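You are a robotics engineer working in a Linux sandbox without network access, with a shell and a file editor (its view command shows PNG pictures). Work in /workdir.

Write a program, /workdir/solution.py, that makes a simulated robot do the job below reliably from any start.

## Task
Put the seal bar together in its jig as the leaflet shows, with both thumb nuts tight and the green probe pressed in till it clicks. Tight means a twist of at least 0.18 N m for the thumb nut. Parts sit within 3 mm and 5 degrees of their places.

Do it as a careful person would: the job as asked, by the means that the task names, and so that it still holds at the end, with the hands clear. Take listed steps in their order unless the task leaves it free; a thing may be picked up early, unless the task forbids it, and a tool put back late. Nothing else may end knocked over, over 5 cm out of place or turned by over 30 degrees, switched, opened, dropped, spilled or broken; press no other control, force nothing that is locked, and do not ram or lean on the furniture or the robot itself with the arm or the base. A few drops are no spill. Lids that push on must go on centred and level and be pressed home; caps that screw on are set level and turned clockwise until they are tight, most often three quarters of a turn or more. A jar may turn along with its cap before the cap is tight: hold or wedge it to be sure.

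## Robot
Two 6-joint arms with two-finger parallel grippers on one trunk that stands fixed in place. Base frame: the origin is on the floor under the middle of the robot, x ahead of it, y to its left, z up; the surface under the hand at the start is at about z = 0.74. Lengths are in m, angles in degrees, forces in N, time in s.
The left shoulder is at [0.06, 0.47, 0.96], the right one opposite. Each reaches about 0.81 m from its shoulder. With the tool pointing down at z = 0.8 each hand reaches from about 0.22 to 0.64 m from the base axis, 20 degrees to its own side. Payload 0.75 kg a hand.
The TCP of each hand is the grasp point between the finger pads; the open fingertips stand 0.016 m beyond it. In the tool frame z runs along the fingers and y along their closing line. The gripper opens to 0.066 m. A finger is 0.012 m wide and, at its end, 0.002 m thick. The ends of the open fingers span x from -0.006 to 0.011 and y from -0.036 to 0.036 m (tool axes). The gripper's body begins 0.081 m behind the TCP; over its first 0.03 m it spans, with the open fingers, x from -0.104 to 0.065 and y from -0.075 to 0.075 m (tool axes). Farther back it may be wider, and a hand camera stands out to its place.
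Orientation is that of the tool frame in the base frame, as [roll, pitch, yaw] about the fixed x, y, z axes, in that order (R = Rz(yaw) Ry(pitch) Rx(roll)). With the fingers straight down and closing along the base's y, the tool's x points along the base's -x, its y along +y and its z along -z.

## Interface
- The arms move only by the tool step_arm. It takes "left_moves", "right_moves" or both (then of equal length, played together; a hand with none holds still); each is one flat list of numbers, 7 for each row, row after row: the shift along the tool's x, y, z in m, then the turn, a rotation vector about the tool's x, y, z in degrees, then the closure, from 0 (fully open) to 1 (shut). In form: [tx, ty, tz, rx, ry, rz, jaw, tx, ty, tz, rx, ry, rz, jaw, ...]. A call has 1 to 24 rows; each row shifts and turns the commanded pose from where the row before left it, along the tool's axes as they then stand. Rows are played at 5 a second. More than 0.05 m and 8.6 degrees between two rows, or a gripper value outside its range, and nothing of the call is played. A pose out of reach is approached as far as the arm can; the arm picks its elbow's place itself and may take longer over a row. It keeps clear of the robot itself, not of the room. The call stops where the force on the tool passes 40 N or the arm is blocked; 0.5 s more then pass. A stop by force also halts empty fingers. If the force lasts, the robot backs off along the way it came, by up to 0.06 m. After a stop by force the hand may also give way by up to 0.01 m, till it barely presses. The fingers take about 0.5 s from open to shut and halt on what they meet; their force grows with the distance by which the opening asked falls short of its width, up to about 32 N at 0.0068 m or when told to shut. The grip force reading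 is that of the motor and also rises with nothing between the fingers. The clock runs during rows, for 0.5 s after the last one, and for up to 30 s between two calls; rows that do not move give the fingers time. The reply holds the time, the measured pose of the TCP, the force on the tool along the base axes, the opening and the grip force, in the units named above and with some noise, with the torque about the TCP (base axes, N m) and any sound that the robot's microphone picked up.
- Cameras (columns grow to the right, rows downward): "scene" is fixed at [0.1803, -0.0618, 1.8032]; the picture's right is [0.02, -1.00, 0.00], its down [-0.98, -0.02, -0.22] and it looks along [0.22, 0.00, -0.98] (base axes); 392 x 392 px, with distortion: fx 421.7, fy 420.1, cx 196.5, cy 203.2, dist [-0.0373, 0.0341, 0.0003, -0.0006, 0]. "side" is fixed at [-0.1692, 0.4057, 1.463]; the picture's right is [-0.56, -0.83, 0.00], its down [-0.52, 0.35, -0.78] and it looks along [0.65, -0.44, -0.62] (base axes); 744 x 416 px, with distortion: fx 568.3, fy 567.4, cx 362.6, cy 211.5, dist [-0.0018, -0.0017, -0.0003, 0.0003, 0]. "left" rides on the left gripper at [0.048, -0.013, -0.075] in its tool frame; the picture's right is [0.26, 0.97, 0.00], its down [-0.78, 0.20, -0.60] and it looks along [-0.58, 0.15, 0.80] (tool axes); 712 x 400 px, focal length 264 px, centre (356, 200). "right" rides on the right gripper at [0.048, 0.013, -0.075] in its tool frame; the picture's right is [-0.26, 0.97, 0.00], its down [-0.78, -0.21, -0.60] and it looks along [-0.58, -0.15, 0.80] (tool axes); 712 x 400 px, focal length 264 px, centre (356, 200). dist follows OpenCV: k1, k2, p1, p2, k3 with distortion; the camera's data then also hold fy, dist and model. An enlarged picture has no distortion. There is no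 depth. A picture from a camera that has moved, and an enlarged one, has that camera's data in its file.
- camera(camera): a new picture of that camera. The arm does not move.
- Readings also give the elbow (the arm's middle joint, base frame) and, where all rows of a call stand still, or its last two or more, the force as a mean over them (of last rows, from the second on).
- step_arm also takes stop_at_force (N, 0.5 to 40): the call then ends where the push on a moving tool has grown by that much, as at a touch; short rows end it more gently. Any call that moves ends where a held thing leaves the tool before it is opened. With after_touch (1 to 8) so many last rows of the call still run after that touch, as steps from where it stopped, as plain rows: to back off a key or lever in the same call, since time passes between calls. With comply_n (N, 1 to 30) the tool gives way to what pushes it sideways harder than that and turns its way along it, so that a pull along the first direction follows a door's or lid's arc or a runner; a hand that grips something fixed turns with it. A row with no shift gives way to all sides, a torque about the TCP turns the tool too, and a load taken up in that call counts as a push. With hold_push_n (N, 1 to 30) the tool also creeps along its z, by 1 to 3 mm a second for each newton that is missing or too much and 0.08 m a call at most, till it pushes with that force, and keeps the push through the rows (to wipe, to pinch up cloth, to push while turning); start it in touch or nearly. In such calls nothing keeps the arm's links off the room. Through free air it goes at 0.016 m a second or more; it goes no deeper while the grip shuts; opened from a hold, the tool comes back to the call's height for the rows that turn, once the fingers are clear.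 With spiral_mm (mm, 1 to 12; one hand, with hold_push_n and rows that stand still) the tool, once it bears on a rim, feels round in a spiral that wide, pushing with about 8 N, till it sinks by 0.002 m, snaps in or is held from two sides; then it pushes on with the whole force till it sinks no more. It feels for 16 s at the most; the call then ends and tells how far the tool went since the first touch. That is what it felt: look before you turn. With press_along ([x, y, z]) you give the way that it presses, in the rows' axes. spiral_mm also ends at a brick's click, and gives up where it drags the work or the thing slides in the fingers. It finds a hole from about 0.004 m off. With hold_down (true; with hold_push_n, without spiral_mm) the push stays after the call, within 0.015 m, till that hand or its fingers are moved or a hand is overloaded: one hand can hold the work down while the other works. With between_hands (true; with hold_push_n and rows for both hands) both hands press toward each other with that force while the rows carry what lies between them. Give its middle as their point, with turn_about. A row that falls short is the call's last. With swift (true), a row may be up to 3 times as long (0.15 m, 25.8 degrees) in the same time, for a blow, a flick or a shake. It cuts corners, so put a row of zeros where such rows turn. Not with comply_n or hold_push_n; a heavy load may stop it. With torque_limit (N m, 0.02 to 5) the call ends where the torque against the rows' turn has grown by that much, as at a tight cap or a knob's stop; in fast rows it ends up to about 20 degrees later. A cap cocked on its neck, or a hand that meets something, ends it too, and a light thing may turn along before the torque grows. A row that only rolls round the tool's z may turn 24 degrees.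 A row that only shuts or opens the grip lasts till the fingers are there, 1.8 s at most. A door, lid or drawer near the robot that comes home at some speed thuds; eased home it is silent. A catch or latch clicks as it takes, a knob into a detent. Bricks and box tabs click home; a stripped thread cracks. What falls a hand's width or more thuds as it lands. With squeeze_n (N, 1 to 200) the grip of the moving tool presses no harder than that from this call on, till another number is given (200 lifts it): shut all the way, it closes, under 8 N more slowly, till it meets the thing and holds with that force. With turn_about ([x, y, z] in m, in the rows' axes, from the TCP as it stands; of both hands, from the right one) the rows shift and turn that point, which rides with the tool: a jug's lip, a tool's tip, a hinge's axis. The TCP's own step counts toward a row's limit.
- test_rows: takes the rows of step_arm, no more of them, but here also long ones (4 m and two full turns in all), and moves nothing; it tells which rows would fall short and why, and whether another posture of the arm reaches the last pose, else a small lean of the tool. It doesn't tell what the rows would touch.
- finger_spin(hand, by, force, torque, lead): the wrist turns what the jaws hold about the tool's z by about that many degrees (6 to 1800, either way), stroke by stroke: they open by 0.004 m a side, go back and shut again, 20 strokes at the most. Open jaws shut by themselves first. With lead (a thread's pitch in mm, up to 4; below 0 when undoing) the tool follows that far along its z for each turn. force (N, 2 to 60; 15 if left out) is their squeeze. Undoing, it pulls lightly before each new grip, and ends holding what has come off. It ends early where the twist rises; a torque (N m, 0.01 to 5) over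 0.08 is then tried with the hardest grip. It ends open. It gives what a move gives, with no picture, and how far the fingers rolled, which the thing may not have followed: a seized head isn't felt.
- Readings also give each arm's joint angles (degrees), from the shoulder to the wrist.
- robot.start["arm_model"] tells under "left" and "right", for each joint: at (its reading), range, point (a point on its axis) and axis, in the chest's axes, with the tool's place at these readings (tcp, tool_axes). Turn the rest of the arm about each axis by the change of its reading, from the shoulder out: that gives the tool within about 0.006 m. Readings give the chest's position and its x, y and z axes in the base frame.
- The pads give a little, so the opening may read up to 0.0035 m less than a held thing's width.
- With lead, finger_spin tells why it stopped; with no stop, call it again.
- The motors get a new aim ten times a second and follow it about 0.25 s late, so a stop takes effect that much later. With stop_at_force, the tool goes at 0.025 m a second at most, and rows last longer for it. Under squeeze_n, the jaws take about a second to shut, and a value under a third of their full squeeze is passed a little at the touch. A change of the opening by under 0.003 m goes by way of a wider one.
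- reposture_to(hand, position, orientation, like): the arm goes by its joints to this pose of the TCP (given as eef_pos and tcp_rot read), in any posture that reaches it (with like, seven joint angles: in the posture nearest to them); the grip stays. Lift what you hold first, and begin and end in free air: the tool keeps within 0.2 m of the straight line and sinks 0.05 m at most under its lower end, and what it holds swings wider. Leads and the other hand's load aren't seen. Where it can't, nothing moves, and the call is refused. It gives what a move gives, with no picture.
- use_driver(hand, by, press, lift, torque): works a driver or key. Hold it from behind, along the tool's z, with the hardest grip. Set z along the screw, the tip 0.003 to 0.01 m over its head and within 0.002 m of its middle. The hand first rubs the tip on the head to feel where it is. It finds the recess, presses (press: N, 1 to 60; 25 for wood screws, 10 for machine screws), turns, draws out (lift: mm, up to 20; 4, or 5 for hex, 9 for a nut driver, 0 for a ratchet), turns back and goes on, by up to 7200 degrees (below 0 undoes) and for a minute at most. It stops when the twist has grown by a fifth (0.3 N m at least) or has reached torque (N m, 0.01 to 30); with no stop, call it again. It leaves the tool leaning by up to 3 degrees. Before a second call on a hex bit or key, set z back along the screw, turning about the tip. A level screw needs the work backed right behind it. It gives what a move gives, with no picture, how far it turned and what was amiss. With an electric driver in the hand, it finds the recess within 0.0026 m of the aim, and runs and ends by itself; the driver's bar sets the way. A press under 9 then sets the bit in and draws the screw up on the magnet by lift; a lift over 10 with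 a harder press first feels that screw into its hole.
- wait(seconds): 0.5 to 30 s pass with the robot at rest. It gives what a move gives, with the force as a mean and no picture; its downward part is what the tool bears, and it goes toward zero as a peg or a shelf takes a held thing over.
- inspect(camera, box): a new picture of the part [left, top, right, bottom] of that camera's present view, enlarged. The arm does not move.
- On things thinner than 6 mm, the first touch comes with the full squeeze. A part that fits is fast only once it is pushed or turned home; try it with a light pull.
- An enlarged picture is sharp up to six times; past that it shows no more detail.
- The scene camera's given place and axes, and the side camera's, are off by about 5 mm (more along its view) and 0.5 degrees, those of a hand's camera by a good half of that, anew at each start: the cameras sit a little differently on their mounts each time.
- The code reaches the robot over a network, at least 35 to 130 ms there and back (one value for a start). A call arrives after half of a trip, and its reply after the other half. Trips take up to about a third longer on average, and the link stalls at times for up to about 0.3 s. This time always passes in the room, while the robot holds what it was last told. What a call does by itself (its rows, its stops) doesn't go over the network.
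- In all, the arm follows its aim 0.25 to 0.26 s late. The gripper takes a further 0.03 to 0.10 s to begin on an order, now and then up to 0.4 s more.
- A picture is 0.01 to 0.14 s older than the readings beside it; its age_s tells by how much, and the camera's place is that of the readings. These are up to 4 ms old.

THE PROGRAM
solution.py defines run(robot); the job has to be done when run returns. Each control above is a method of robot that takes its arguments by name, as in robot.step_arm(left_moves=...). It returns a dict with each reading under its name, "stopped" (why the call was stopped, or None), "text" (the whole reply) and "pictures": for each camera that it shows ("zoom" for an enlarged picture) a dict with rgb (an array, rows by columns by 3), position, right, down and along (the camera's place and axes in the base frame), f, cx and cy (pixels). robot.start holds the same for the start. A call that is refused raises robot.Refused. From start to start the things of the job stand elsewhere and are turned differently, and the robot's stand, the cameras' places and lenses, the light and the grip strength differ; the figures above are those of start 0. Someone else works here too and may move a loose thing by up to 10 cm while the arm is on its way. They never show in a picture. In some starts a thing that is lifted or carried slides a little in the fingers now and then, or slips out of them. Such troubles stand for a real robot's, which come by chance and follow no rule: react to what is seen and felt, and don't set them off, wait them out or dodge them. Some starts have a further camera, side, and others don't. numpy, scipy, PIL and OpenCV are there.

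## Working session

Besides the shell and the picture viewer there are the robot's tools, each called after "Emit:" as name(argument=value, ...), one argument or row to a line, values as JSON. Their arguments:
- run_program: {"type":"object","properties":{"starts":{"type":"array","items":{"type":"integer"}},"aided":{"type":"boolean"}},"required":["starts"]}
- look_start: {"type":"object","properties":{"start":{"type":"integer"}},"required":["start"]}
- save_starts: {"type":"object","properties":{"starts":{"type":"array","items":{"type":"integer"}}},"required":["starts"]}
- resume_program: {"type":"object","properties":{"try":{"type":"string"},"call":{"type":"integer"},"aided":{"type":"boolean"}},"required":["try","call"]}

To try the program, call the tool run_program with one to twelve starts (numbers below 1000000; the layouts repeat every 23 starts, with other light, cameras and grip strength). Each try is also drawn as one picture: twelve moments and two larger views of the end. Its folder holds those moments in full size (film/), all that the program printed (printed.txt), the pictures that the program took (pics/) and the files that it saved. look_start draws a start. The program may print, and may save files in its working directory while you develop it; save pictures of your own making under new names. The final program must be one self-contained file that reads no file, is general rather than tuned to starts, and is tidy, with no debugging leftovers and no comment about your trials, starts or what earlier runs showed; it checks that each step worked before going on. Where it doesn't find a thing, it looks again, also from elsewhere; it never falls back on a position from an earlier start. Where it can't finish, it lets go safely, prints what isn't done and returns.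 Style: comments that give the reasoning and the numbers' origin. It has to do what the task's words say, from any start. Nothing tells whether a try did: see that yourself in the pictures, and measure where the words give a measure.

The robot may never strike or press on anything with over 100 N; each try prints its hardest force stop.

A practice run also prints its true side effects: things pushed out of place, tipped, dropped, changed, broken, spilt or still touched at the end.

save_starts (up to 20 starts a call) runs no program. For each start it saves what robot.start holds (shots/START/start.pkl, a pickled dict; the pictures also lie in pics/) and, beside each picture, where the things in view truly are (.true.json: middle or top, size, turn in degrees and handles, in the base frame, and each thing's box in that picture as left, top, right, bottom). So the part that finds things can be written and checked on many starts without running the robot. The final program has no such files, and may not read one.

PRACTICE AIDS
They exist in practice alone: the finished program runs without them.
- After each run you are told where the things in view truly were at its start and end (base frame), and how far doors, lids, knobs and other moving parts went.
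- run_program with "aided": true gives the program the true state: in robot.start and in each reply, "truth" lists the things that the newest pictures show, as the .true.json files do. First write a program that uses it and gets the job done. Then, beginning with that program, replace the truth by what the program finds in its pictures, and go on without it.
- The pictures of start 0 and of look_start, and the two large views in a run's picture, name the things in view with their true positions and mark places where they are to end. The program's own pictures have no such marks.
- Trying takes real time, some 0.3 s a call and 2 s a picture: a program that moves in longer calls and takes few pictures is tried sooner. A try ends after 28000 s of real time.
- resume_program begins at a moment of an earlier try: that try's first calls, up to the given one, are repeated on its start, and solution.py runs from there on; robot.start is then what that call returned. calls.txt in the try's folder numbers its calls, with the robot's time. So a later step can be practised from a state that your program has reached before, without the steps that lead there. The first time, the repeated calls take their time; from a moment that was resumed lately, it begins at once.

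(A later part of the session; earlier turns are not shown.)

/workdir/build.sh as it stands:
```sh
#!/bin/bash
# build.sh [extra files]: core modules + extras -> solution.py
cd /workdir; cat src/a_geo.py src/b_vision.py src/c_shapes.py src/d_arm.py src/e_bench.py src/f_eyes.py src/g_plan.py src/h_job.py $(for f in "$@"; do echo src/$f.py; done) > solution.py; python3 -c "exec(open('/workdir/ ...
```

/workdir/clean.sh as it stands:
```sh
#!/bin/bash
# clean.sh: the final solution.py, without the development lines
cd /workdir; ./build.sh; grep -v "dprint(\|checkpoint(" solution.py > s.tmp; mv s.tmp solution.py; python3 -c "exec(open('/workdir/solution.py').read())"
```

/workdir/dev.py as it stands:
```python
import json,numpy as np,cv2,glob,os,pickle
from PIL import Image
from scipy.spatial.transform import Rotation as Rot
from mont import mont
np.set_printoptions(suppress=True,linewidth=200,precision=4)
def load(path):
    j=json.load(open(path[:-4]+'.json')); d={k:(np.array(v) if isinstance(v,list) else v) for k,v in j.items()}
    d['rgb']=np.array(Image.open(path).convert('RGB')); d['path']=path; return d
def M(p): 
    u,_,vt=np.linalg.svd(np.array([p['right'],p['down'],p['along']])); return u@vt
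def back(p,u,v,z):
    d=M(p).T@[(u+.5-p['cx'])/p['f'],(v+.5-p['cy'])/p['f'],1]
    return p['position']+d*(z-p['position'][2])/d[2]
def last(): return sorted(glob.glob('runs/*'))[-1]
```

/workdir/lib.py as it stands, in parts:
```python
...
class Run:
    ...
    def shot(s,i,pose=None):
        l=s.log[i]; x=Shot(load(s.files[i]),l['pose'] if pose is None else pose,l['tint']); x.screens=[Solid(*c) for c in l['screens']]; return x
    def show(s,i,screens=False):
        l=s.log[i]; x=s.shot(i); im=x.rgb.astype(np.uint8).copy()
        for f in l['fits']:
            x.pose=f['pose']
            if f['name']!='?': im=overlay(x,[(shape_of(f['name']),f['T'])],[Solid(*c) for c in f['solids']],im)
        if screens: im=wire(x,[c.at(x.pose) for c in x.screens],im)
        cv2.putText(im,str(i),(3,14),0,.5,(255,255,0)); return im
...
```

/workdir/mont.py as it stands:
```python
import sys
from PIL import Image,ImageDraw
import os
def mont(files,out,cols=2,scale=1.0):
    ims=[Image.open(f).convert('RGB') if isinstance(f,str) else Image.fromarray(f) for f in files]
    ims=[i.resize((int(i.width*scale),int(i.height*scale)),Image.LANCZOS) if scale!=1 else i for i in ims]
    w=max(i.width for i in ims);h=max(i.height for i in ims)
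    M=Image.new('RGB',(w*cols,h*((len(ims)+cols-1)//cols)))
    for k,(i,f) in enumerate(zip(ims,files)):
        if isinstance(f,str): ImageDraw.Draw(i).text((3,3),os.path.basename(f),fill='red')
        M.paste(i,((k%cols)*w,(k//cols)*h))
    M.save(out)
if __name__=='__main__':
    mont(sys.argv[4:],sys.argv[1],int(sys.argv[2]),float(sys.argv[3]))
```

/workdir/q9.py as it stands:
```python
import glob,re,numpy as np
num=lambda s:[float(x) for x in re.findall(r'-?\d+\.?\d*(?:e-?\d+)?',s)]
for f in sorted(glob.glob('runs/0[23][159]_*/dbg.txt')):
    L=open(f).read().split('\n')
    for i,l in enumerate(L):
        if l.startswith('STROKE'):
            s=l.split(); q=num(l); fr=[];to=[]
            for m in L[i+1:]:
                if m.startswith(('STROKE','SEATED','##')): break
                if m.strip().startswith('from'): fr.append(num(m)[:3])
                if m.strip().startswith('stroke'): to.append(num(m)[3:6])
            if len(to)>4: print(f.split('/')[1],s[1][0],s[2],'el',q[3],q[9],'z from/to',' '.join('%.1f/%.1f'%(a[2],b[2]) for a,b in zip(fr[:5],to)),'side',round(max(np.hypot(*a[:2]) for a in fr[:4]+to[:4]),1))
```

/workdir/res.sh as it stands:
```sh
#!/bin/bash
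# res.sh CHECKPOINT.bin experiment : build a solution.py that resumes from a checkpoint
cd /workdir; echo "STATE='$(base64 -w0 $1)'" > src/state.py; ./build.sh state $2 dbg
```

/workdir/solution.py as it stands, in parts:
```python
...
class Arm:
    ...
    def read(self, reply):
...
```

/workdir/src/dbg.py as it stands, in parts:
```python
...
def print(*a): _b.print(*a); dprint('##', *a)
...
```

```bash
cd /workdir && ./clean.sh; grep -v "   fit" runs/042_start107/dbg.txt | cut -c1-140; cat > q19.py <<'E'
from lib import *
r=Run('042_start107')
ids=[i for i,l in enumerate(r.log) if any(f['name']=='HEATER' for f in l['fits'])]
print([(i,r.log[i]['camera']) for i in ids])
from mont import mont
ims=[]
for i in ids:
    if r.log[i]['camera']!='scene':
        ims.append(r.shot(i).rgb.astype(np.uint8)); ims.append(r.show(i))
mont(ims[:12],'v/a.png',2,1.0)
E
python3 q19.py
```

```text
SEATED heater [-0.3 -1.6  1.9 -1.7  0.  -0.4] 0.68
CHECKPOINT heater_standing 137 clock 192.2
      sink [ 0.5 -1.1  9.7 -0.3  0.1  0.1] -3.8
      sink [ 1.9 -0.9  9.7 -0.2 -0.5  0. ] 1.0
      sink [-0.2  0.7  7.5  0.1  0.1  0.1] -0.6
      sink [ 0.2  0.1  6.6  0.1 -0.1 -0. ] 2.9
      sink [ 0.1 -1.   6.2 -0.3 -0.1  0. ] 3.7
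      sink [ 0.2 -1.2  6.2 -0.3 -0.1  0. ] 3.6
      sink [ 0.3 -0.7  6.1  0.3 -0.4 -0.3] 4.9
      rubbed 1 [-5.6  3.7 -4.1  0.3  1.1  0.2] -0.8
SEATED heater [ 0.2 -0.  -0.2  0.   0.  -0.1] 0.53
RSS MB 267 cpu 5.16187682
[(0, 'left'), (1, 'right'), (2, 'scene'), (4, 'left'), (5, 'right'), (6, 'scene')]
```

View /workdir/v/a.png

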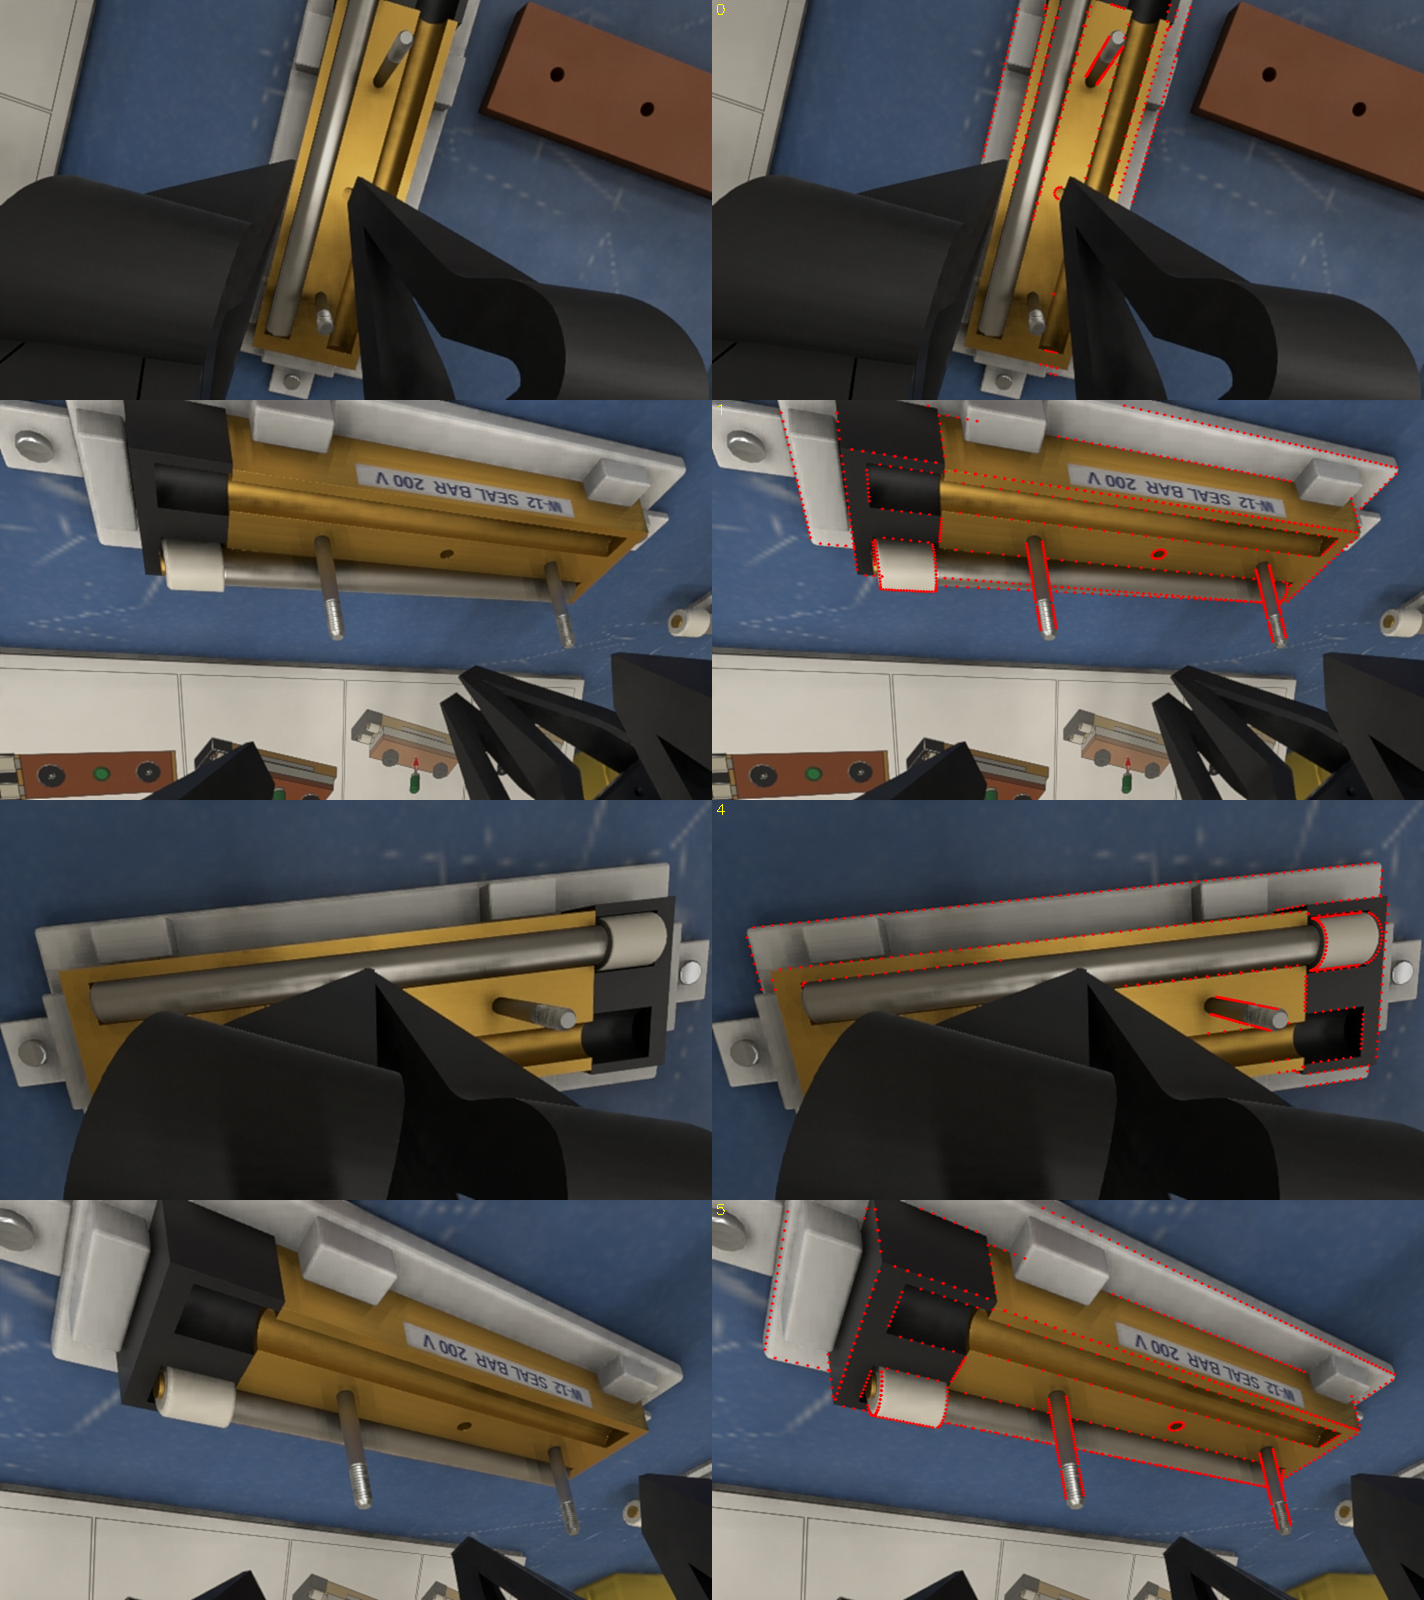

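```bash
cd /workdir && sed -i "s#runs/0\[23\]\[159\]_\*#runs/040_*#" q9.py && python3 q9.py; grep -B3 -A3 "TAKE COMMAND" runs/040_*/dbg.txt | grep -v "   fit" | cut -c1-230; grep -B8 "does not get down" runs/040_start95/dbg.txt | cut -c1-170; grep -h "twist" runs/040_*/dbg.txt | sed 's/.*\] \[/[/' | cut -c1-80; ./res.sh runs/031_start57/cp_heater_standing_259.bin r2
```

```text
040_start102 l 184 el 33.0 40.0 z from/to 0.2/-0.4 -3.0/-3.3 0.6/-0.4 -1.6/-2.2 -0.8/-1.3 side 2.8
040_start102 l 112 el 38.0 36.0 z from/to 1.5/0.9 -0.0/-0.6 -1.1/-1.8 -0.4/-0.7 -0.7/-1.2 side 2.1
040_start107 l 164 el 34.0 32.0 z from/to 4.3/2.8 0.2/-1.1 0.2/-0.8 0.1/-0.5 -0.7/-1.2 side 1.2
040_start107 l 108 el 36.0 35.0 z from/to -0.0/0.2 4.1/3.6 0.7/0.4 -0.6/-0.7 0.3/0.0 side 2.6
040_start124 l 120 el 37.0 36.0 z from/to 2.1/1.8 -0.7/-0.7 1.0/0.8 0.4/0.4 -0.7/-0.5 side 2.7
040_start124 r 164 el 34.0 35.0 z from/to 1.1/-0.1 -1.1/-1.9 -0.6/-1.2 -1.1/-1.3 -0.6/-0.2 side 1.9
040_start82 l 144 el 32.0 32.0 z from/to -1.5/-1.8 0.3/-0.1 0.3/0.2 0.2/-0.1 1.0/1.2 side 1.3
040_start82 r 140 el 34.0 32.0 z from/to -1.4/-1.9 1.7/1.1 0.4/0.1 -0.1/-0.6 0.0/-0.2 side 1.5
040_start83 l 156 el 32.0 32.0 z from/to -2.7/-3.2 -0.6/-1.1 0.2/-0.5 -0.5/-0.9 1.0/0.8 side 1.6
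040_start83 r 132 el 35.0 34.0 z from/to -0.8/-1.3 0.1/-0.6 -0.7/-1.3 0.2/-0.7 -0.3/-0.7 side 1.7
040_start86 l 120 el 35.0 34.0 z from/to -1.6/-2.4 3.5/2.4 0.6/-0.4 0.3/-1.0 -0.5/-1.3 side 2.4
040_start86 r 168 el 33.0 33.0 z from/to 0.9/-0.2 1.5/0.7 -0.7/-1.3 0.3/0.0 0.7/0.2 side 1.9
040_start95 l 152 el 33.0 32.0 z from/to 1.5/1.0 -0.3/-0.7 0.9/0.0 -0.6/-1.6 -0.6/-0.9 side 2.0
040_start95 r 184 el 51.0 57.0 z from/to 1.6/0.1 2.4/1.3 1.6/0.6 1.5/1.1 0.7/0.4 side 3.8
runs/040_start95/dbg.txt-   gap 0.0537 held [-2.6293 -0.3553 19.5457]
runs/040_start95/dbg.txt-   place mark [18.6637] raised 0.0
runs/040_start95/dbg.txt:   TAKE COMMAND right [40.502  38.6735 76.881   7.007  65.6048 84.2531] [40.4752 39.3346 77.1133  7.2297 65.4838 83.8902]
runs/040_start95/dbg.txt-   STOP right stopped in row 14 (right hand): the held thing left the tool; the commanded pose is now the measured one
runs/040_start95/dbg.txt-## While fitting the plate: stopped in row 14 (right hand): the held thing left the tool; the commanded pose is now the measured one
runs/040_start95/dbg.txt-CHECKPOINT trouble 506 clock 691.7
   fit NUT [('scene', 40)] 105 0.87 moved [-0.5 -2.2 -0. ] [-0.  0. -0.] sd [0.1 0.1 0.1 0.1 0.1 3. ]
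   fit NUT [('scene', 41)] 108 0.85 moved [ 0.7  1.5 -0. ] [-0. -0.  0.] sd [0.1 0.1 0.1 0.1 0.1 3. ]
   fit PROBE [('scene', 42)] 194 0.67 moved [ 1.4 -0.5 -0. ] [ 0.  -0.  -0.3] sd [0.1 0.1 0.1 0.1 0.1 0.1]
SURVEY [('heater', [50.0, 277.0, 20.0]), ('heater', [-4.0, 277.0, 20.0]), ('clamp', [-179.0, 104.0, -0.0]), ('plate', [-120.0, -172.0, 4.0]), ('nut', [-40.0, -319.0, -0.0
   fit PROBE [('right', 43)] 165 0.82 moved [-0.8 -0.2  0.1] [ 0.6 -0.  -0.3] sd [0.1 0.1 0.4 0.5 0.7 0.1]
MOVE probe right 20 [ 0.37  -0.01   0.749] [ 31.  65.  48.  39.  61. 108.] [ 0.0016 -0.0048  0.0116  1.    ]
   fit PROBE [('right', 44)] 181 0.92 moved [ 0.3 -0.2  0.1] [ 0.5 -0.  -0.1] sd [0.1 0.  0.3 0.3 1.  0.1]
   at pick [ 3.7 -1.4  3.2  0.  -0.4 -0.4] 2.1
## While making room: the hand does not get down to it
[0.02 0.1  0.08 0.01 0.   0.04 0.11 0.02 0.09 0.08]
[0.22 0.37]
[0.27 0.14 0.13 0.33 0.5 ]
[0.23 0.32 0.34 0.43]
[0.09 0.29 0.38]
[0.24 0.1  0.16 0.12 0.31 0.36 0.16 0.23 0.26 0.22]
[0.34 0.39]
[0.33 0.01 0.28 0.33 0.39]
[0.16 0.03 0.23 0.21 0.26 0.25 0.58]
[0.18 0.3  0.33 0.56]
[0.28 0.37]
[0.16 0.36 0.47]
[0.37]
[0.21 0.24 0.41]
[0.11 0.27 0.38]
```

Emit:
resume_program(
  try="031_start57",
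  call=259,
)

```text
start 57: the program ran to its end; ended at 504 s after 61 calls; force stops 0; side effects: none; picture: runs/043_start57/film.png
truly, at the start (base frame, m): cartridge heater middle [0.519, 0.29, 0.76], turned -90.0 degrees; cartridge heater middle [0.573, 0.29, 0.76], turned -90.0 degrees; heater clamp middle [0.385, 0.335, 0.748], turned -100.0 degrees; insulating plate middle [0.369, -0.104, 0.745], turned 88.0 degrees; thumb nut middle [0.59, 0.082, 0.749], turned 152.0 degrees; thumb nut middle [0.449, -0.104, 0.749], turned 125.0 degrees; temperature probe middle [0.58, -0.146, 0.749], turned -43.0 degrees; seal bar middle [0.525, 0.0, 0.778], turned -90.0 degrees; leaflet middle [0.741, 0.041, 0.873], turned -94.0 degrees
truly, at the end (base frame, m): cartridge heater middle [0.541, -0.001, 0.768], turned -90.0 degrees; cartridge heater middle [0.509, 0.0, 0.768], turned -90.0 degrees; heater clamp middle [0.385, 0.335, 0.748], turned -100.0 degrees; insulating plate middle [0.369, -0.104, 0.745], turned 88.0 degrees; thumb nut middle [0.401, 0.042, 0.749], turned 152.0 degrees; thumb nut middle [0.449, -0.104, 0.749], turned 125.0 degrees; temperature probe middle [0.58, -0.146, 0.749], turned -43.0 degrees
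```

```bash
cd /workdir && grep -v "   fit" runs/043_start57/dbg.txt | cut -c1-140; ./clean.sh; grep -B22 "\[0.24 0.1  0.16" runs/040_*/dbg.txt | grep -v "  fit" | cut -c1-200 | tail -12;  grep -B2 -A6 "\[0.02 0.1  0.08" runs/040_*/dbg.txt | grep -v "  fit" | cut -c1-200
```

```text
SEATED heater [ 0.1  1.3  2.8 -2.   0.  -0.1] 0.64
CHECKPOINT heater_standing 262 clock 400.4
      sink [ 1.  -1.   7.2 -0.3 -0.2  0.3] 2.3
      sink [-0.5 -0.6  5.5 -0.1  0.1 -0.3] 3.5
      sink [-0.3 -0.6  5.3  0.1 -0.1  0. ] 5.5
      sink [-0.2 -0.7  5.3  0.1 -0.2  0. ] 6.4
      sink [ 0.1 -0.8  5.6 -0.1 -0.2 -0.1] 5.8
      rub 1 [ 0.   0.1 -0.1 -0.   0.  -0. ] 9.0
      rub 2 [ 0.2 -0.  -0.1  0.3  0.   0. ] 9.8
      rub 3 [-0.3 -0.6 -2.7  0.5  0.2  0.1] 8.0
      rub 4 [-0.3 -0.7 -2.7  0.7  0.2 -0.1] 9.9
      rub 5 [-0.2 -1.8 -2.8  0.8  0.2  0.1] 8.8
      rub 6 [ 0.  -2.6 -3.   0.8  0.1  0.3] 9.1
      rubbed 7 [-0.3 -4.8 -2.8  0.8 -0.  -0. ] 9.2
SEATED heater [-0.3 -0.9  0.4  1.2  0.   0.2] 0.6
CHECKPOINT heater_standing 287 clock 440.2
      sink [ 0.9  0.3  6.  -0.2 -0.   0.1] 2.0
      sink [ 0.6  0.7  4.5 -0.   0.1  0.3] 4.2
      sink [ 1.6 -0.7  4.5 -0.3 -0.5  0.3] 2.9
      sink [ 0.8 -0.6  4.7 -0.  -0.1 -0.2] 5.0
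      sink [ 1.  -0.8  4.6 -0.4  0.  -0.1] 1.3
      rub 1 [-1.   0.8 -0.2 -0.   0.3 -0.1] 1.5
      rubbed 2 [-1.1  2.6 -0.2  0.3  0.2 -0.3] 0.5
SEATED heater [-0.3  0.9 -0.6 -0.1 -0.   0.1] 0.63
RSS MB 267 cpu 9.814596006
runs/040_start124/dbg.txt-      from [-0.7 -0.8 -0.2  0.1 -0.4  0.3]
runs/040_start124/dbg.txt-   stroke 5.16 0.1 0.0268 [-0.   0.7  0.4  0.6  0.2  1. ] False
runs/040_start124/dbg.txt-      from [ 0.3 -0.9 -0.5 -0.1  0.1  0.3]
runs/040_start124/dbg.txt-   stroke 5.48 0.13 0.0269 [-0.1  0.2  0.1  0.8  0.2  1.2] False
runs/040_start124/dbg.txt-      from [-0.3 -0.7  0.3 -0.1  0.   0.7]
runs/040_start124/dbg.txt-   stroke 5.8 0.14 0.0264 [-0.2  0.   0.6  0.6  0.   0.6] False
runs/040_start124/dbg.txt-      from [ 0.3 -0.3 -0.6 -0.1 -0.1  0.2]
runs/040_start124/dbg.txt-   stroke 6.12 0.43 0.0265 [1.5 3.  0.  0.8 0.8 1.8] False
runs/040_start124/dbg.txt-      from [ 0.7 -0.7  0.4  0.1 -0.  -0. ]
runs/040_start124/dbg.txt-   STOP left stopped in row 19 (left hand): the torque grew by the amount asked; the commanded pose is now the measured one
runs/040_start124/dbg.txt-   stroke 6.28 -0.21 0.0262 [-9.5  2.3  0.8  0.1  0.4 60. ] True
runs/040_start124/dbg.txt:   twist [0.13 0.11 0.05 0.17 0.1  0.05 0.13 0.06 0.09 0.07] [0.24 0.1  0.16 0.12 0.31 0.36 0.16 0.23 0.26 0.22]
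runs/040_start102/dbg.txt-   STOP left stopped in row 18 (left hand): the torque grew by the amount asked; the commanded pose is now the measured one
runs/040_start102/dbg.txt-   stroke 0.68 -0.26 0.0251 [ -2.3  -1.5  -3.3   0.    0.2 114.5] True
runs/040_start102/dbg.txt:   twist [0.11 0.05 0.06 0.1  0.13 0.11 0.07 0.1  0.08 0.08] [0.02 0.1  0.08 0.01 0.   0.04 0.11 0.02 0.09 0.08]
runs/040_start102/dbg.txt-      from [ 0.7 -1.2  0.6 -0.2  0.1 -0.1]
runs/040_start102/dbg.txt-   stroke 1.28 0.11 0.0263 [-1.   2.6 -0.4  0.3  0.3  0.3] False
runs/040_start102/dbg.txt-      from [ 0.5  1.3 -1.6 -0.  -0.   0.2]
runs/040_start102/dbg.txt-   stroke 1.78 0.1 0.0263 [-1.1  0.2 -2.2  0.1  0.   0.3] False
runs/040_start102/dbg.txt-      from [ 0.6  0.8 -0.8 -0.2 -0.2  0.4]
runs/040_start102/dbg.txt-   stroke 2.28 0.1 0.026 [-1.1  0.7 -1.3  0.1  0.  -0.1] False
```

```bash
cd /workdir && ./clean.sh && awk 'length>120' solution.py; grep -n "dprint\|checkpoint\|pickle\|open(" solution.py; diff bak/solution_037.py solution.py; python3 -m pyflakes solution.py 2>/dev/null | head; cp solution.py bak/solution_044.py; rm -rf bak/src_044; cp -r src bak/src_044; ls runs | sed 's/.*start//' | sort -n | uniq | tr '\n' ' '
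```

```text
10a11
> from contextlib import suppress
628a630,632
> # The aims lead the joints, but must stay short of a straight elbow and of the ranges' ends.
> LOWEST_AIM = rad([-174, -103, deg(STRAIGHT) + 5, -174, -104, -174])
> HIGHEST_AIM = rad([174, 69.7, 177, 174, 125, 174])
788c792
<         aims = self.divided([self.aim, *aims], 45, 8)[1:]
---
>         aims = self.divided([self.aim, *np.clip(aims, LOWEST_AIM, HIGHEST_AIM)], 45, 8)[1:]
796c800,801
<             if self.reply["stopped"]:
---
>             stopped = self.reply["stopped"]
>             if stopped and "torque" in stopped:
798c803,807
<                 return self.reply["stopped"]
---
>                 return stopped
>             if stopped or "hand out of reach" in self.reply["text"]:
>                 self.take_command()
>                 left = offset(*links(np.array([self.aim, aims[-1]]), self.side)[2])
>                 return stopped or ("a move falls short" if norm(left / spread(15, 5)) > 1 else None)
801a811,820
>     def take_command(self):
>         """Rows count from the commanded pose, which the robot alters when it stops or falls short.
>         So that pose is set outright, to where the hand is; if that is refused it is about there anyway."""
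>         self.aim = np.clip(self.q + self.lead(self.q, np.zeros(6)), LOWEST_AIM, HIGHEST_AIM)
>         T = links(self.aim, self.side)[2]
>         angles = Rotation.from_matrix(T[:3, :3]).as_euler("xyz", degrees=True)
>         with suppress(self.robot.Refused):
>             self.read(self.robot.reposture_to(hand=self.name, position=T[:3, 3].tolist(), orientation=angles.tolist(),
>                                               like=list(self.reply[self.name + "_joint angles"])))
> 
810,813c829,832
<     def per_newton(self, q):
<         """The change of the aims that pushes straight down with 1 N.  Aiming lower would also push
<         sideways, where the arm is stiffer; so each joint gets its share."""
<         return -jacobian(self.pose_at, q)[2] / STIFFNESS
---
>     def per_newton(self, q, way=-EZ):
>         """The change of the aims that pushes with 1 N, straight down or another way.  Aiming lower would
>         also push sideways, where the arm is stiffer; so each joint gets its share."""
>         return way @ jacobian(self.pose_at, q)[:3] / STIFFNESS
826c845,846
<             short, way = qs[-1] - self.q, way[-1]
---
>             # An aim that could not be given in full is no fault of the leads.
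>             short, way = qs[-1] - self.q + self.aim - aims[-1], way[-1]
829c849,850
<                 self.relax()
---
>                 self.sag = np.r_[0, self.sag[1:]]
>                 self.take_command()
893a915,925
>     def rub(self, way, far):
>         """Bear down with 7 N and draw the fingertips a few mm along a level way.  Friction holds both them
>         and the joints, so aim and force go on ahead step by step till the hand has come so far."""
>         start, q = self.pose, self.q
>         for step in range(1, 17):
>             goal = self.joints_for(shifted(start, step * MM * way))
>             aim = goal + self.lead(goal, np.sign(goal - q)) + self.per_newton(q, 0.4 * step * way - 7 * EZ)
>             if self.play(np.array([aim] * 2)) or (self.pose - start)[:3, 3] @ way > far:
>                 break
>         self.relax()
> 
1374c1406,1408
<         fit = np.minimum(*(arm.room(arm.joints_for(shifted(tools, up * EZ))) for up in (0, 0.02))) > 2
---
>         joints = arm.joints_for(np.array([tools, shifted(tools, 20 * MM * EZ)]).reshape(-1, 4, 4))
>         # With its elbow at 30 degrees the arm has 8 mm of reach to spare, and still gives way to the stud.
>         fit = ((arm.room(joints) > 2) & (joints[:, 2] > rad(30))).reshape(2, -1).all(0)
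1601a1636,1638
>         if STAND in self.fixtures:
>             # The probe may lie right behind it, and the fingers' heels are known less well than their tips.
>             self.bench = self.bench.plus(STAND.solids_at(shifted(self.fixtures[STAND], 6 * MM * EZ)))
1689c1726,1727
<         if norm((arm.pose - move.pick)[:3, 3]) > 5 * MM:
---
>         # Where something keeps the hand up again and again, a shallow pinch is worth a try.
>         if norm((arm.pose - move.pick)[:3, 3]) > min(5 + self.mishaps, 8) * MM:
2005c2043
<         arm.move(shifted(arm.pose, -(miss + 2 * np.sign(miss)) * MM * self.bar[:3, 1] - 5 * MM * EZ), 1, free=False)
---
>         arm.rub(-np.sign(miss) * self.bar[:3, 1], (abs(miss) + 1.5) * MM)
2043,2044c2081,2087
<             # Friction lets the hand stray 5 mm upward, which would lift a nut whose thread has not yet taken.
<             stopped = arm.follow(path[1:], 25, free=False, bear=4 if turns < 1.5 else 0, torque_limit=0.3)
---
>             # Friction lets the hand stray 10 mm upward, and 7 mm lift a nut off till its thread has taken.
>             # So in the first turns it bears down with 10 N, which is worth 17 mm.
>             gripped, loose = arm.pose, turns < 1.5
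>             stopped = arm.follow(path[1:], 25, free=False, bear=10 * loose, torque_limit=0.3)
>             if loose and (arm.pose - gripped)[2, 3] > 5 * MM:
>                 self.load, self.standing = Load(arm, NUT, inv(gripped) @ shifted(target, NUT.proud * EZ)), []
>                 raise Trouble("the nut has come up with the hand")
2061c2104,2106
<         while arm.upthrust < (32 if kind is PROBE and "snap" not in arm.heard else 16):
---
>         for _ in range(40):
>             if arm.upthrust >= (32 if kind is PROBE and "snap" not in arm.heard else 16):
>                 break
0 1 2 3 4 5 6 7 8 9 10 11 12 13 14 15 16 17 18 19 20 21 22 24 25 26 28 29 30 31 32 33 34 35 36 37 38 39 40 41 42 43 44 45 46 47 48 49 50 51 52 53 54 55 56 57 58 59 60 61 62 63 64 65 66 67 68 71 72 73 75 76 77 78 79 80 82 83 84 86 95 96 98 101 102 107 121 124 
```

Emit:
run_program(
  starts=[147,109,125,103,130,69,70,74,81,88,91,99],
)

```text
start 147: the program ran to its end; ended at 1895 s after 981 calls; force stops 0; side effects: none; picture: runs/044_start147/film.png
truly, at the start (base frame, m): cartridge heater middle [0.519, 0.24, 0.76], turned -90.0 degrees; cartridge heater middle [0.573, 0.24, 0.76], turned -90.0 degrees; heater clamp middle [0.413, 0.249, 0.748], turned 74.0 degrees; insulating plate middle [0.386, -0.238, 0.751], turned -178.0 degrees; thumb nut middle [0.582, -0.186, 0.749], turned -84.0 degrees; thumb nut middle [0.586, -0.118, 0.749], turned 180.0 degrees; temperature probe middle [0.528, -0.287, 0.749], turned -114.0 degrees; seal bar middle [0.525, -0.05, 0.778], turned -90.0 degrees; leaflet middle [0.753, -0.102, 0.873], turned -80.0 degrees
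truly, at the end (base frame, m): cartridge heater middle [0.509, -0.052, 0.768], turned -90.0 degrees; cartridge heater middle [0.541, -0.051, 0.768], turned -90.0 degrees; heater clamp middle [0.525, -0.036, 0.776], turned 90.0 degrees; insulating plate middle [0.525, -0.036, 0.789], turned -90.0 degrees; thumb nut middle [0.525, 0.016, 0.803], turned -133.0 degrees; thumb nut middle [0.525, -0.088, 0.803], turned 101.0 degrees; temperature probe middle [0.525, -0.036, 0.794], turned 93.0 degrees
The seal bar is put together.

start 109: the program ran to its end; ended at 1773 s after 915 calls; force stops 0; side effects: none; picture: runs/044_start109/film.png
truly, at the start (base frame, m): cartridge heater middle [0.519, 0.24, 0.76], turned -90.0 degrees; cartridge heater middle [0.573, 0.24, 0.76], turned -90.0 degrees; heater clamp middle [0.394, 0.19, 0.748], turned -143.0 degrees; insulating plate middle [0.408, -0.272, 0.755], turned -89.0 degrees; thumb nut middle [0.55, -0.393, 0.749], turned -14.0 degrees; thumb nut middle [0.442, -0.115, 0.749], turned 25.0 degrees; temperature probe middle [0.538, -0.281, 0.749], turned 164.0 degrees; seal bar middle [0.525, -0.05, 0.778], turned -90.0 degrees; leaflet middle [0.752, -0.158, 0.873], turned -92.0 degrees
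truly, at the end (base frame, m): cartridge heater middle [0.541, -0.051, 0.768], turned -90.0 degrees; cartridge heater middle [0.509, -0.052, 0.768], turned -90.0 degrees; heater clamp middle [0.525, -0.036, 0.776], turned -90.0 degrees; insulating plate middle [0.525, -0.036, 0.789], turned 90.0 degrees; thumb nut middle [0.525, 0.016, 0.803], turned -130.0 degrees; thumb nut middle [0.524, -0.088, 0.803], turned 26.0 degrees; temperature probe middle [0.524, -0.036, 0.794], turned 91.0 degrees
The seal bar is put together.

start 125: the program ran to its end; ended at 1723 s after 889 calls; force stops 0; side effects: none; picture: runs/044_start125/film.png
truly, at the start (base frame, m): cartridge heater middle [0.519, 0.34, 0.76], turned -90.0 degrees; cartridge heater middle [0.573, 0.34, 0.76], turned -90.0 degrees; heater clamp middle [0.443, 0.357, 0.748], turned -84.0 degrees; insulating plate middle [0.417, -0.087, 0.75], turned -75.0 degrees; thumb nut middle [0.369, 0.22, 0.749], turned 88.0 degrees; thumb nut middle [0.604, -0.103, 0.749], turned -118.0 degrees; temperature probe middle [0.682, -0.208, 0.749], turned -32.0 degrees; seal bar middle [0.525, 0.05, 0.778], turned -90.0 degrees; leaflet middle [0.778, 0.18, 0.873], turned -90.0 degrees
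truly, at the end (base frame, m): cartridge heater middle [0.508, 0.05, 0.768], turned -90.0 degrees; cartridge heater middle [0.54, 0.049, 0.768], turned -90.0 degrees; heater clamp middle [0.524, 0.065, 0.776], turned -90.0 degrees; insulating plate middle [0.524, 0.065, 0.789], turned -90.0 degrees; thumb nut middle [0.525, 0.117, 0.803], turned -9.0 degrees; thumb nut middle [0.524, 0.013, 0.803], turned -129.0 degrees; temperature probe middle [0.524, 0.065, 0.794], turned 105.0 degrees
While fitting the clamp: it is no longer where it was
The seal bar is put together.

start 103: the program ran to its end; ended at 1879 s after 1015 calls; force stops 0; side effects: none; picture: runs/044_start103/film.png
truly, at the start (base frame, m): cartridge heater middle [0.519, 0.29, 0.76], turned -90.0 degrees; cartridge heater middle [0.573, 0.29, 0.76], turned -90.0 degrees; heater clamp middle [0.385, 0.335, 0.748], turned -100.0 degrees; insulating plate middle [0.368, -0.104, 0.745], turned 88.0 degrees; thumb nut middle [0.59, 0.082, 0.749], turned 152.0 degrees; thumb nut middle [0.449, -0.104, 0.749], turned 125.0 degrees; temperature probe middle [0.58, -0.146, 0.749], turned -43.0 degrees; seal bar middle [0.525, 0.0, 0.778], turned -90.0 degrees; leaflet middle [0.741, 0.041, 0.873], turned -94.0 degrees
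truly, at the end (base frame, m): cartridge heater middle [0.509, -0.001, 0.768], turned -90.0 degrees; cartridge heater middle [0.541, -0.001, 0.768], turned -90.0 degrees; heater clamp middle [0.525, 0.013, 0.776], turned 90.0 degrees; insulating plate middle [0.524, 0.014, 0.789], turned 91.0 degrees; thumb nut middle [0.524, 0.065, 0.803], turned 81.0 degrees; thumb nut middle [0.524, -0.039, 0.803], turned -7.0 degrees; temperature probe middle [0.525, 0.014, 0.794], turned 164.0 degrees
While fitting the plate: stopped in row 10 (left hand): the held thing left the tool; the commanded pose is now the measured one
The seal bar is put together.

start 130: the program ran to its end; ended at 1955 s after 1086 calls; force stops 0; side effects: none; picture: runs/044_start130/film.png
truly, at the start (base frame, m): cartridge heater middle [0.569, 0.39, 0.76], turned -90.0 degrees; cartridge heater middle [0.623, 0.39, 0.76], turned -90.0 degrees; heater clamp middle [0.441, 0.336, 0.748], turned -19.0 degrees; insulating plate middle [0.433, 0.032, 0.745], turned -4.0 degrees; thumb nut middle [0.46, -0.055, 0.749], turned 87.0 degrees; thumb nut middle [0.664, -0.096, 0.749], turned 10.0 degrees; temperature probe middle [0.543, -0.151, 0.749], turned 171.0 degrees; small rusk box middle [0.442, -0.906, 0.817], turned -92.0 degrees; small rusk box middle [0.524, -0.906, 0.817], turned -89.0 degrees; small rusk box middle [0.606, -0.908, 0.817], turned -87.0 degrees; small rusk box middle [0.441, -0.992, 0.817], turned -88.0 degrees; small rusk box middle [0.525, -0.989, 0.817], turned -90.0 degrees
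truly, at the end (base frame, m): cartridge heater middle [0.59, 0.1, 0.768], turned -90.0 degrees; cartridge heater middle [0.558, 0.1, 0.768], turned -90.0 degrees; heater clamp middle [0.574, 0.115, 0.776], turned 90.0 degrees; insulating plate middle [0.574, 0.115, 0.789], turned -90.0 degrees; thumb nut middle [0.575, 0.167, 0.803], turned 124.0 degrees; thumb nut middle [0.574, 0.063, 0.803], turned 25.0 degrees; temperature probe middle [0.574, 0.115, 0.794], turned 66.0 degrees
While fitting the plate: it is no longer where it was
While fitting the nut: the hand does not get down to it
The seal bar is put together.

start 69: the program ran to its end; ended at 2000 s after 1069 calls; force stops 0; side effects: none; picture: runs/044_start69/film.png
truly, at the start (base frame, m): cartridge heater middle [0.519, 0.24, 0.76], turned -90.0 degrees; cartridge heater middle [0.573, 0.24, 0.76], turned -90.0 degrees; heater clamp middle [0.365, 0.162, 0.748], turned 90.0 degrees; insulating plate middle [0.452, -0.414, 0.752], turned 1.0 degrees; thumb nut middle [0.601, -0.049, 0.749], turned 179.0 degrees; thumb nut middle [0.355, -0.15, 0.749], turned 122.0 degrees; temperature probe middle [0.502, -0.273, 0.749], turned 144.0 degrees; seal bar middle [0.525, -0.05, 0.778], turned -90.0 degrees
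truly, at the end (base frame, m): cartridge heater middle [0.51, -0.05, 0.768], turned -90.0 degrees; cartridge heater middle [0.542, -0.05, 0.768], turned -90.0 degrees; heater clamp middle [0.525, -0.035, 0.776], turned 90.0 degrees; insulating plate middle [0.526, -0.035, 0.789], turned -90.0 degrees; thumb nut middle [0.526, 0.017, 0.803], turned -150.0 degrees; thumb nut middle [0.526, -0.087, 0.803], turned 143.0 degrees; temperature probe middle [0.525, -0.035, 0.794], turned 88.0 degrees
While making room: it is no longer where it was
The seal bar is put together.

start 70: the program ran to its end; ended at 2007 s after 1038 calls; force stops 0; side effects: none; picture: runs/044_start70/film.png
truly, at the start (base frame, m): cartridge heater middle [0.569, 0.29, 0.76], turned -90.0 degrees; cartridge heater middle [0.623, 0.29, 0.76], turned -90.0 degrees; heater clamp middle [0.443, 0.107, 0.748], turned 111.0 degrees; insulating plate middle [0.441, -0.333, 0.754], turned -106.0 degrees; thumb nut middle [0.411, -0.133, 0.749], turned -170.0 degrees; thumb nut middle [0.563, -0.249, 0.749], turned -174.0 degrees; temperature probe middle [0.492, -0.113, 0.749], turned -143.0 degrees; seal bar middle [0.575, 0.0, 0.778], turned -90.0 degrees
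truly, at the end (base frame, m): cartridge heater middle [0.59, -0.002, 0.768], turned -90.0 degrees; cartridge heater middle [0.559, -0.002, 0.768], turned -90.0 degrees; heater clamp middle [0.575, 0.014, 0.776], turned 90.0 degrees; insulating plate middle [0.574, 0.013, 0.789], turned -90.0 degrees; thumb nut middle [0.575, 0.065, 0.803], turned -161.0 degrees; thumb nut middle [0.575, -0.039, 0.803], turned 101.0 degrees; temperature probe middle [0.574, 0.014, 0.794], turned 117.0 degrees
The seal bar is put together.

start 74: the program ran to its end; ended at 2161 s after 1181 calls; force stops 0; side effects: none; picture: runs/044_start74/film.png
truly, at the start (base frame, m): cartridge heater middle [0.569, 0.24, 0.76], turned -90.0 degrees; cartridge heater middle [0.623, 0.24, 0.76], turned -90.0 degrees; heater clamp middle [0.425, 0.166, 0.748], turned -134.0 degrees; insulating plate middle [0.435, -0.252, 0.754], turned -119.0 degrees; thumb nut middle [0.405, -0.125, 0.749], turned -6.0 degrees; thumb nut middle [0.672, -0.418, 0.749], turned 179.0 degrees; temperature probe middle [0.539, -0.297, 0.749], turned -148.0 degrees; seal bar middle [0.575, -0.05, 0.778], turned -90.0 degrees
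truly, at the end (base frame, m): cartridge heater middle [0.591, -0.052, 0.768], turned -90.0 degrees; cartridge heater middle [0.559, -0.052, 0.768], turned -90.0 degrees; heater clamp middle [0.575, -0.037, 0.776], turned -90.0 degrees; insulating plate middle [0.575, -0.037, 0.789], turned -90.0 degrees; thumb nut middle [0.575, 0.016, 0.803], turned -35.0 degrees; thumb nut middle [0.575, -0.088, 0.803], turned 89.0 degrees; temperature probe middle [0.575, -0.036, 0.794], turned 98.0 degrees
The seal bar is put together.

start 81: the program ran to its end; ended at 1893 s after 1010 calls; force stops 0; side effects: none; picture: runs/044_start81/film.png
truly, at the start (base frame, m): cartridge heater middle [0.519, 0.34, 0.76], turned -90.0 degrees; cartridge heater middle [0.573, 0.34, 0.76], turned -90.0 degrees; heater clamp middle [0.397, 0.296, 0.748], turned 69.0 degrees; insulating plate middle [0.372, -0.229, 0.755], turned -114.0 degrees; thumb nut middle [0.472, -0.298, 0.749], turned -128.0 degrees; thumb nut middle [0.407, -0.072, 0.749], turned -114.0 degrees; temperature probe middle [0.402, -0.017, 0.749], turned 75.0 degrees; seal bar middle [0.525, 0.05, 0.778], turned -90.0 degrees; leaflet middle [0.732, 0.074, 0.873], turned -87.0 degrees
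truly, at the end (base frame, m): cartridge heater middle [0.541, 0.049, 0.768], turned -90.0 degrees; cartridge heater middle [0.509, 0.049, 0.768], turned -90.0 degrees; heater clamp middle [0.524, 0.065, 0.776], turned -90.0 degrees; insulating plate middle [0.525, 0.064, 0.789], turned 90.0 degrees; thumb nut middle [0.524, 0.012, 0.803], turned 172.0 degrees; thumb nut middle [0.524, 0.116, 0.803], turned -178.0 degrees; temperature probe middle [0.524, 0.065, 0.794], turned 100.0 degrees
The seal bar is put together.

start 88: the program ran to its end; ended at 2008 s after 1109 calls; force stops 0; side effects: none; picture: runs/044_start88/film.png
truly, at the start (base frame, m): cartridge heater middle [0.569, 0.34, 0.76], turned -90.0 degrees; cartridge heater middle [0.623, 0.34, 0.76], turned -90.0 degrees; heater clamp middle [0.432, 0.065, 0.748], turned -50.0 degrees; insulating plate middle [0.422, -0.232, 0.755], turned 98.0 degrees; thumb nut middle [0.561, -0.167, 0.749], turned -149.0 degrees; thumb nut middle [0.342, -0.115, 0.749], turned 10.0 degrees; temperature probe middle [0.484, -0.084, 0.749], turned 30.0 degrees; seal bar middle [0.575, 0.05, 0.778], turned -90.0 degrees
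truly, at the end (base frame, m): cartridge heater middle [0.59, 0.049, 0.768], turned -90.0 degrees; cartridge heater middle [0.558, 0.05, 0.768], turned -90.0 degrees; heater clamp middle [0.574, 0.064, 0.776], turned -90.0 degrees; insulating plate middle [0.575, 0.065, 0.789], turned -90.0 degrees; thumb nut middle [0.574, 0.012, 0.803], turned -151.0 degrees; thumb nut middle [0.575, 0.116, 0.803], turned 25.0 degrees; temperature probe middle [0.574, 0.065, 0.794], turned 125.0 degrees
The seal bar is put together.

start 91: the program ran to its end; ended at 2561 s after 1428 calls; force stops 0; side effects: none; picture: runs/044_start91/film.png
truly, at the start (base frame, m): cartridge heater middle [0.569, 0.24, 0.76], turned -90.0 degrees; cartridge heater middle [0.623, 0.24, 0.76], turned -90.0 degrees; heater clamp middle [0.423, 0.204, 0.748], turned -106.0 degrees; insulating plate middle [0.446, -0.103, 0.745], turned -91.0 degrees; thumb nut middle [0.369, -0.262, 0.749], turned -27.0 degrees; thumb nut middle [0.583, -0.252, 0.749], turned -42.0 degrees; temperature probe middle [0.584, -0.359, 0.749], turned -177.0 degrees; seal bar middle [0.575, -0.05, 0.778], turned -90.0 degrees
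truly, at the end (base frame, m): cartridge heater middle [0.59, -0.052, 0.768], turned -90.0 degrees; cartridge heater middle [0.558, -0.051, 0.768], turned -90.0 degrees; heater clamp middle [0.575, -0.036, 0.776], turned 90.0 degrees; insulating plate middle [0.575, -0.036, 0.789], turned -90.0 degrees; thumb nut middle [0.575, 0.015, 0.803], turned 93.0 degrees; thumb nut middle [0.574, -0.089, 0.803], turned -2.0 degrees; temperature probe middle [0.575, -0.036, 0.794], turned 103.0 degrees
While fitting the clamp: it is no longer where it was
The seal bar is put together.

start 99: the program ran to its end; ended at 2161 s after 1277 calls; force stops 0; side effects: none; picture: runs/044_start99/film.png
truly, at the start (base frame, m): cartridge heater middle [0.519, 0.24, 0.76], turned -90.0 degrees; cartridge heater middle [0.573, 0.24, 0.76], turned -90.0 degrees; heater clamp middle [0.378, 0.092, 0.748], turned 145.0 degrees; insulating plate middle [0.383, -0.255, 0.754], turned 22.0 degrees; thumb nut middle [0.559, -0.249, 0.749], turned -136.0 degrees; thumb nut middle [0.502, -0.321, 0.749], turned 119.0 degrees; temperature probe middle [0.611, -0.044, 0.749], turned 135.0 degrees; seal bar middle [0.525, -0.05, 0.778], turned -90.0 degrees; small rusk box middle [0.392, -1.056, 0.817], turned -93.0 degrees; small rusk box middle [0.474, -1.056, 0.817], turned -89.0 degrees; leaflet middle [0.738, 0.012, 0.873], turned -89.0 degrees
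truly, at the end (base frame, m): cartridge heater middle [0.542, -0.05, 0.768], turned -90.0 degrees; cartridge heater middle [0.51, -0.05, 0.768], turned -90.0 degrees; heater clamp middle [0.526, -0.036, 0.776], turned 90.0 degrees; insulating plate middle [0.526, -0.035, 0.789], turned -90.0 degrees; thumb nut middle [0.526, -0.088, 0.803], turned 100.0 degrees; thumb nut middle [0.526, 0.016, 0.803], turned -13.0 degrees; temperature probe middle [0.525, -0.036, 0.794], turned -127.0 degrees
While fitting the plate: it is not on its seat
The seal bar is put together.
```

```bash
cd /workdir && diff solution.py bak/solution_044.py && echo same && wc -l solution.py && ls runs | tail -20 && python3 -c "import ast;ast.parse(open('solution.py').read());print('ok')" && grep -n "open(\|truth\|pickle\|imread\|imwrite" solution.py | head
```

```text
same
2151 solution.py
040_start80
040_start82
040_start83
040_start86
040_start95
041_start80
042_start107
043_start57
044_start103
044_start109
044_start125
044_start130
044_start147
044_start69
044_start70
044_start74
044_start81
044_start88
044_start91
044_start99
ok
```

```bash
cd /workdir && ls runs/044_start99 runs/044_start103 && for s in 147 109 125 103 130 69 70 74 81 88 91 99; do echo "== $s"; cat runs/044_start$s/printed.txt | tail -15; done
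```

```text
runs/044_start103:
calls.txt
film
film.png
pics
printed.txt
solution.py

runs/044_start99:
calls.txt
film
film.png
pics
printed.txt
solution.py
== 147
The seal bar is put together.
== 109
The seal bar is put together.
== 125
While fitting the clamp: it is no longer where it was
The seal bar is put together.
== 103
While fitting the plate: stopped in row 10 (left hand): the held thing left the tool; the commanded pose is now the measured one
The seal bar is put together.
== 130
While fitting the plate: it is no longer where it was
While fitting the nut: the hand does not get down to it
The seal bar is put together.
== 69
While making room: it is no longer where it was
The seal bar is put together.
== 70
The seal bar is put together.
== 74
The seal bar is put together.
== 81
The seal bar is put together.
== 88
The seal bar is put together.
== 91
While fitting the clamp: it is no longer where it was
The seal bar is put together.
== 99
While fitting the plate: it is not on its seat
The seal bar is put together.
```

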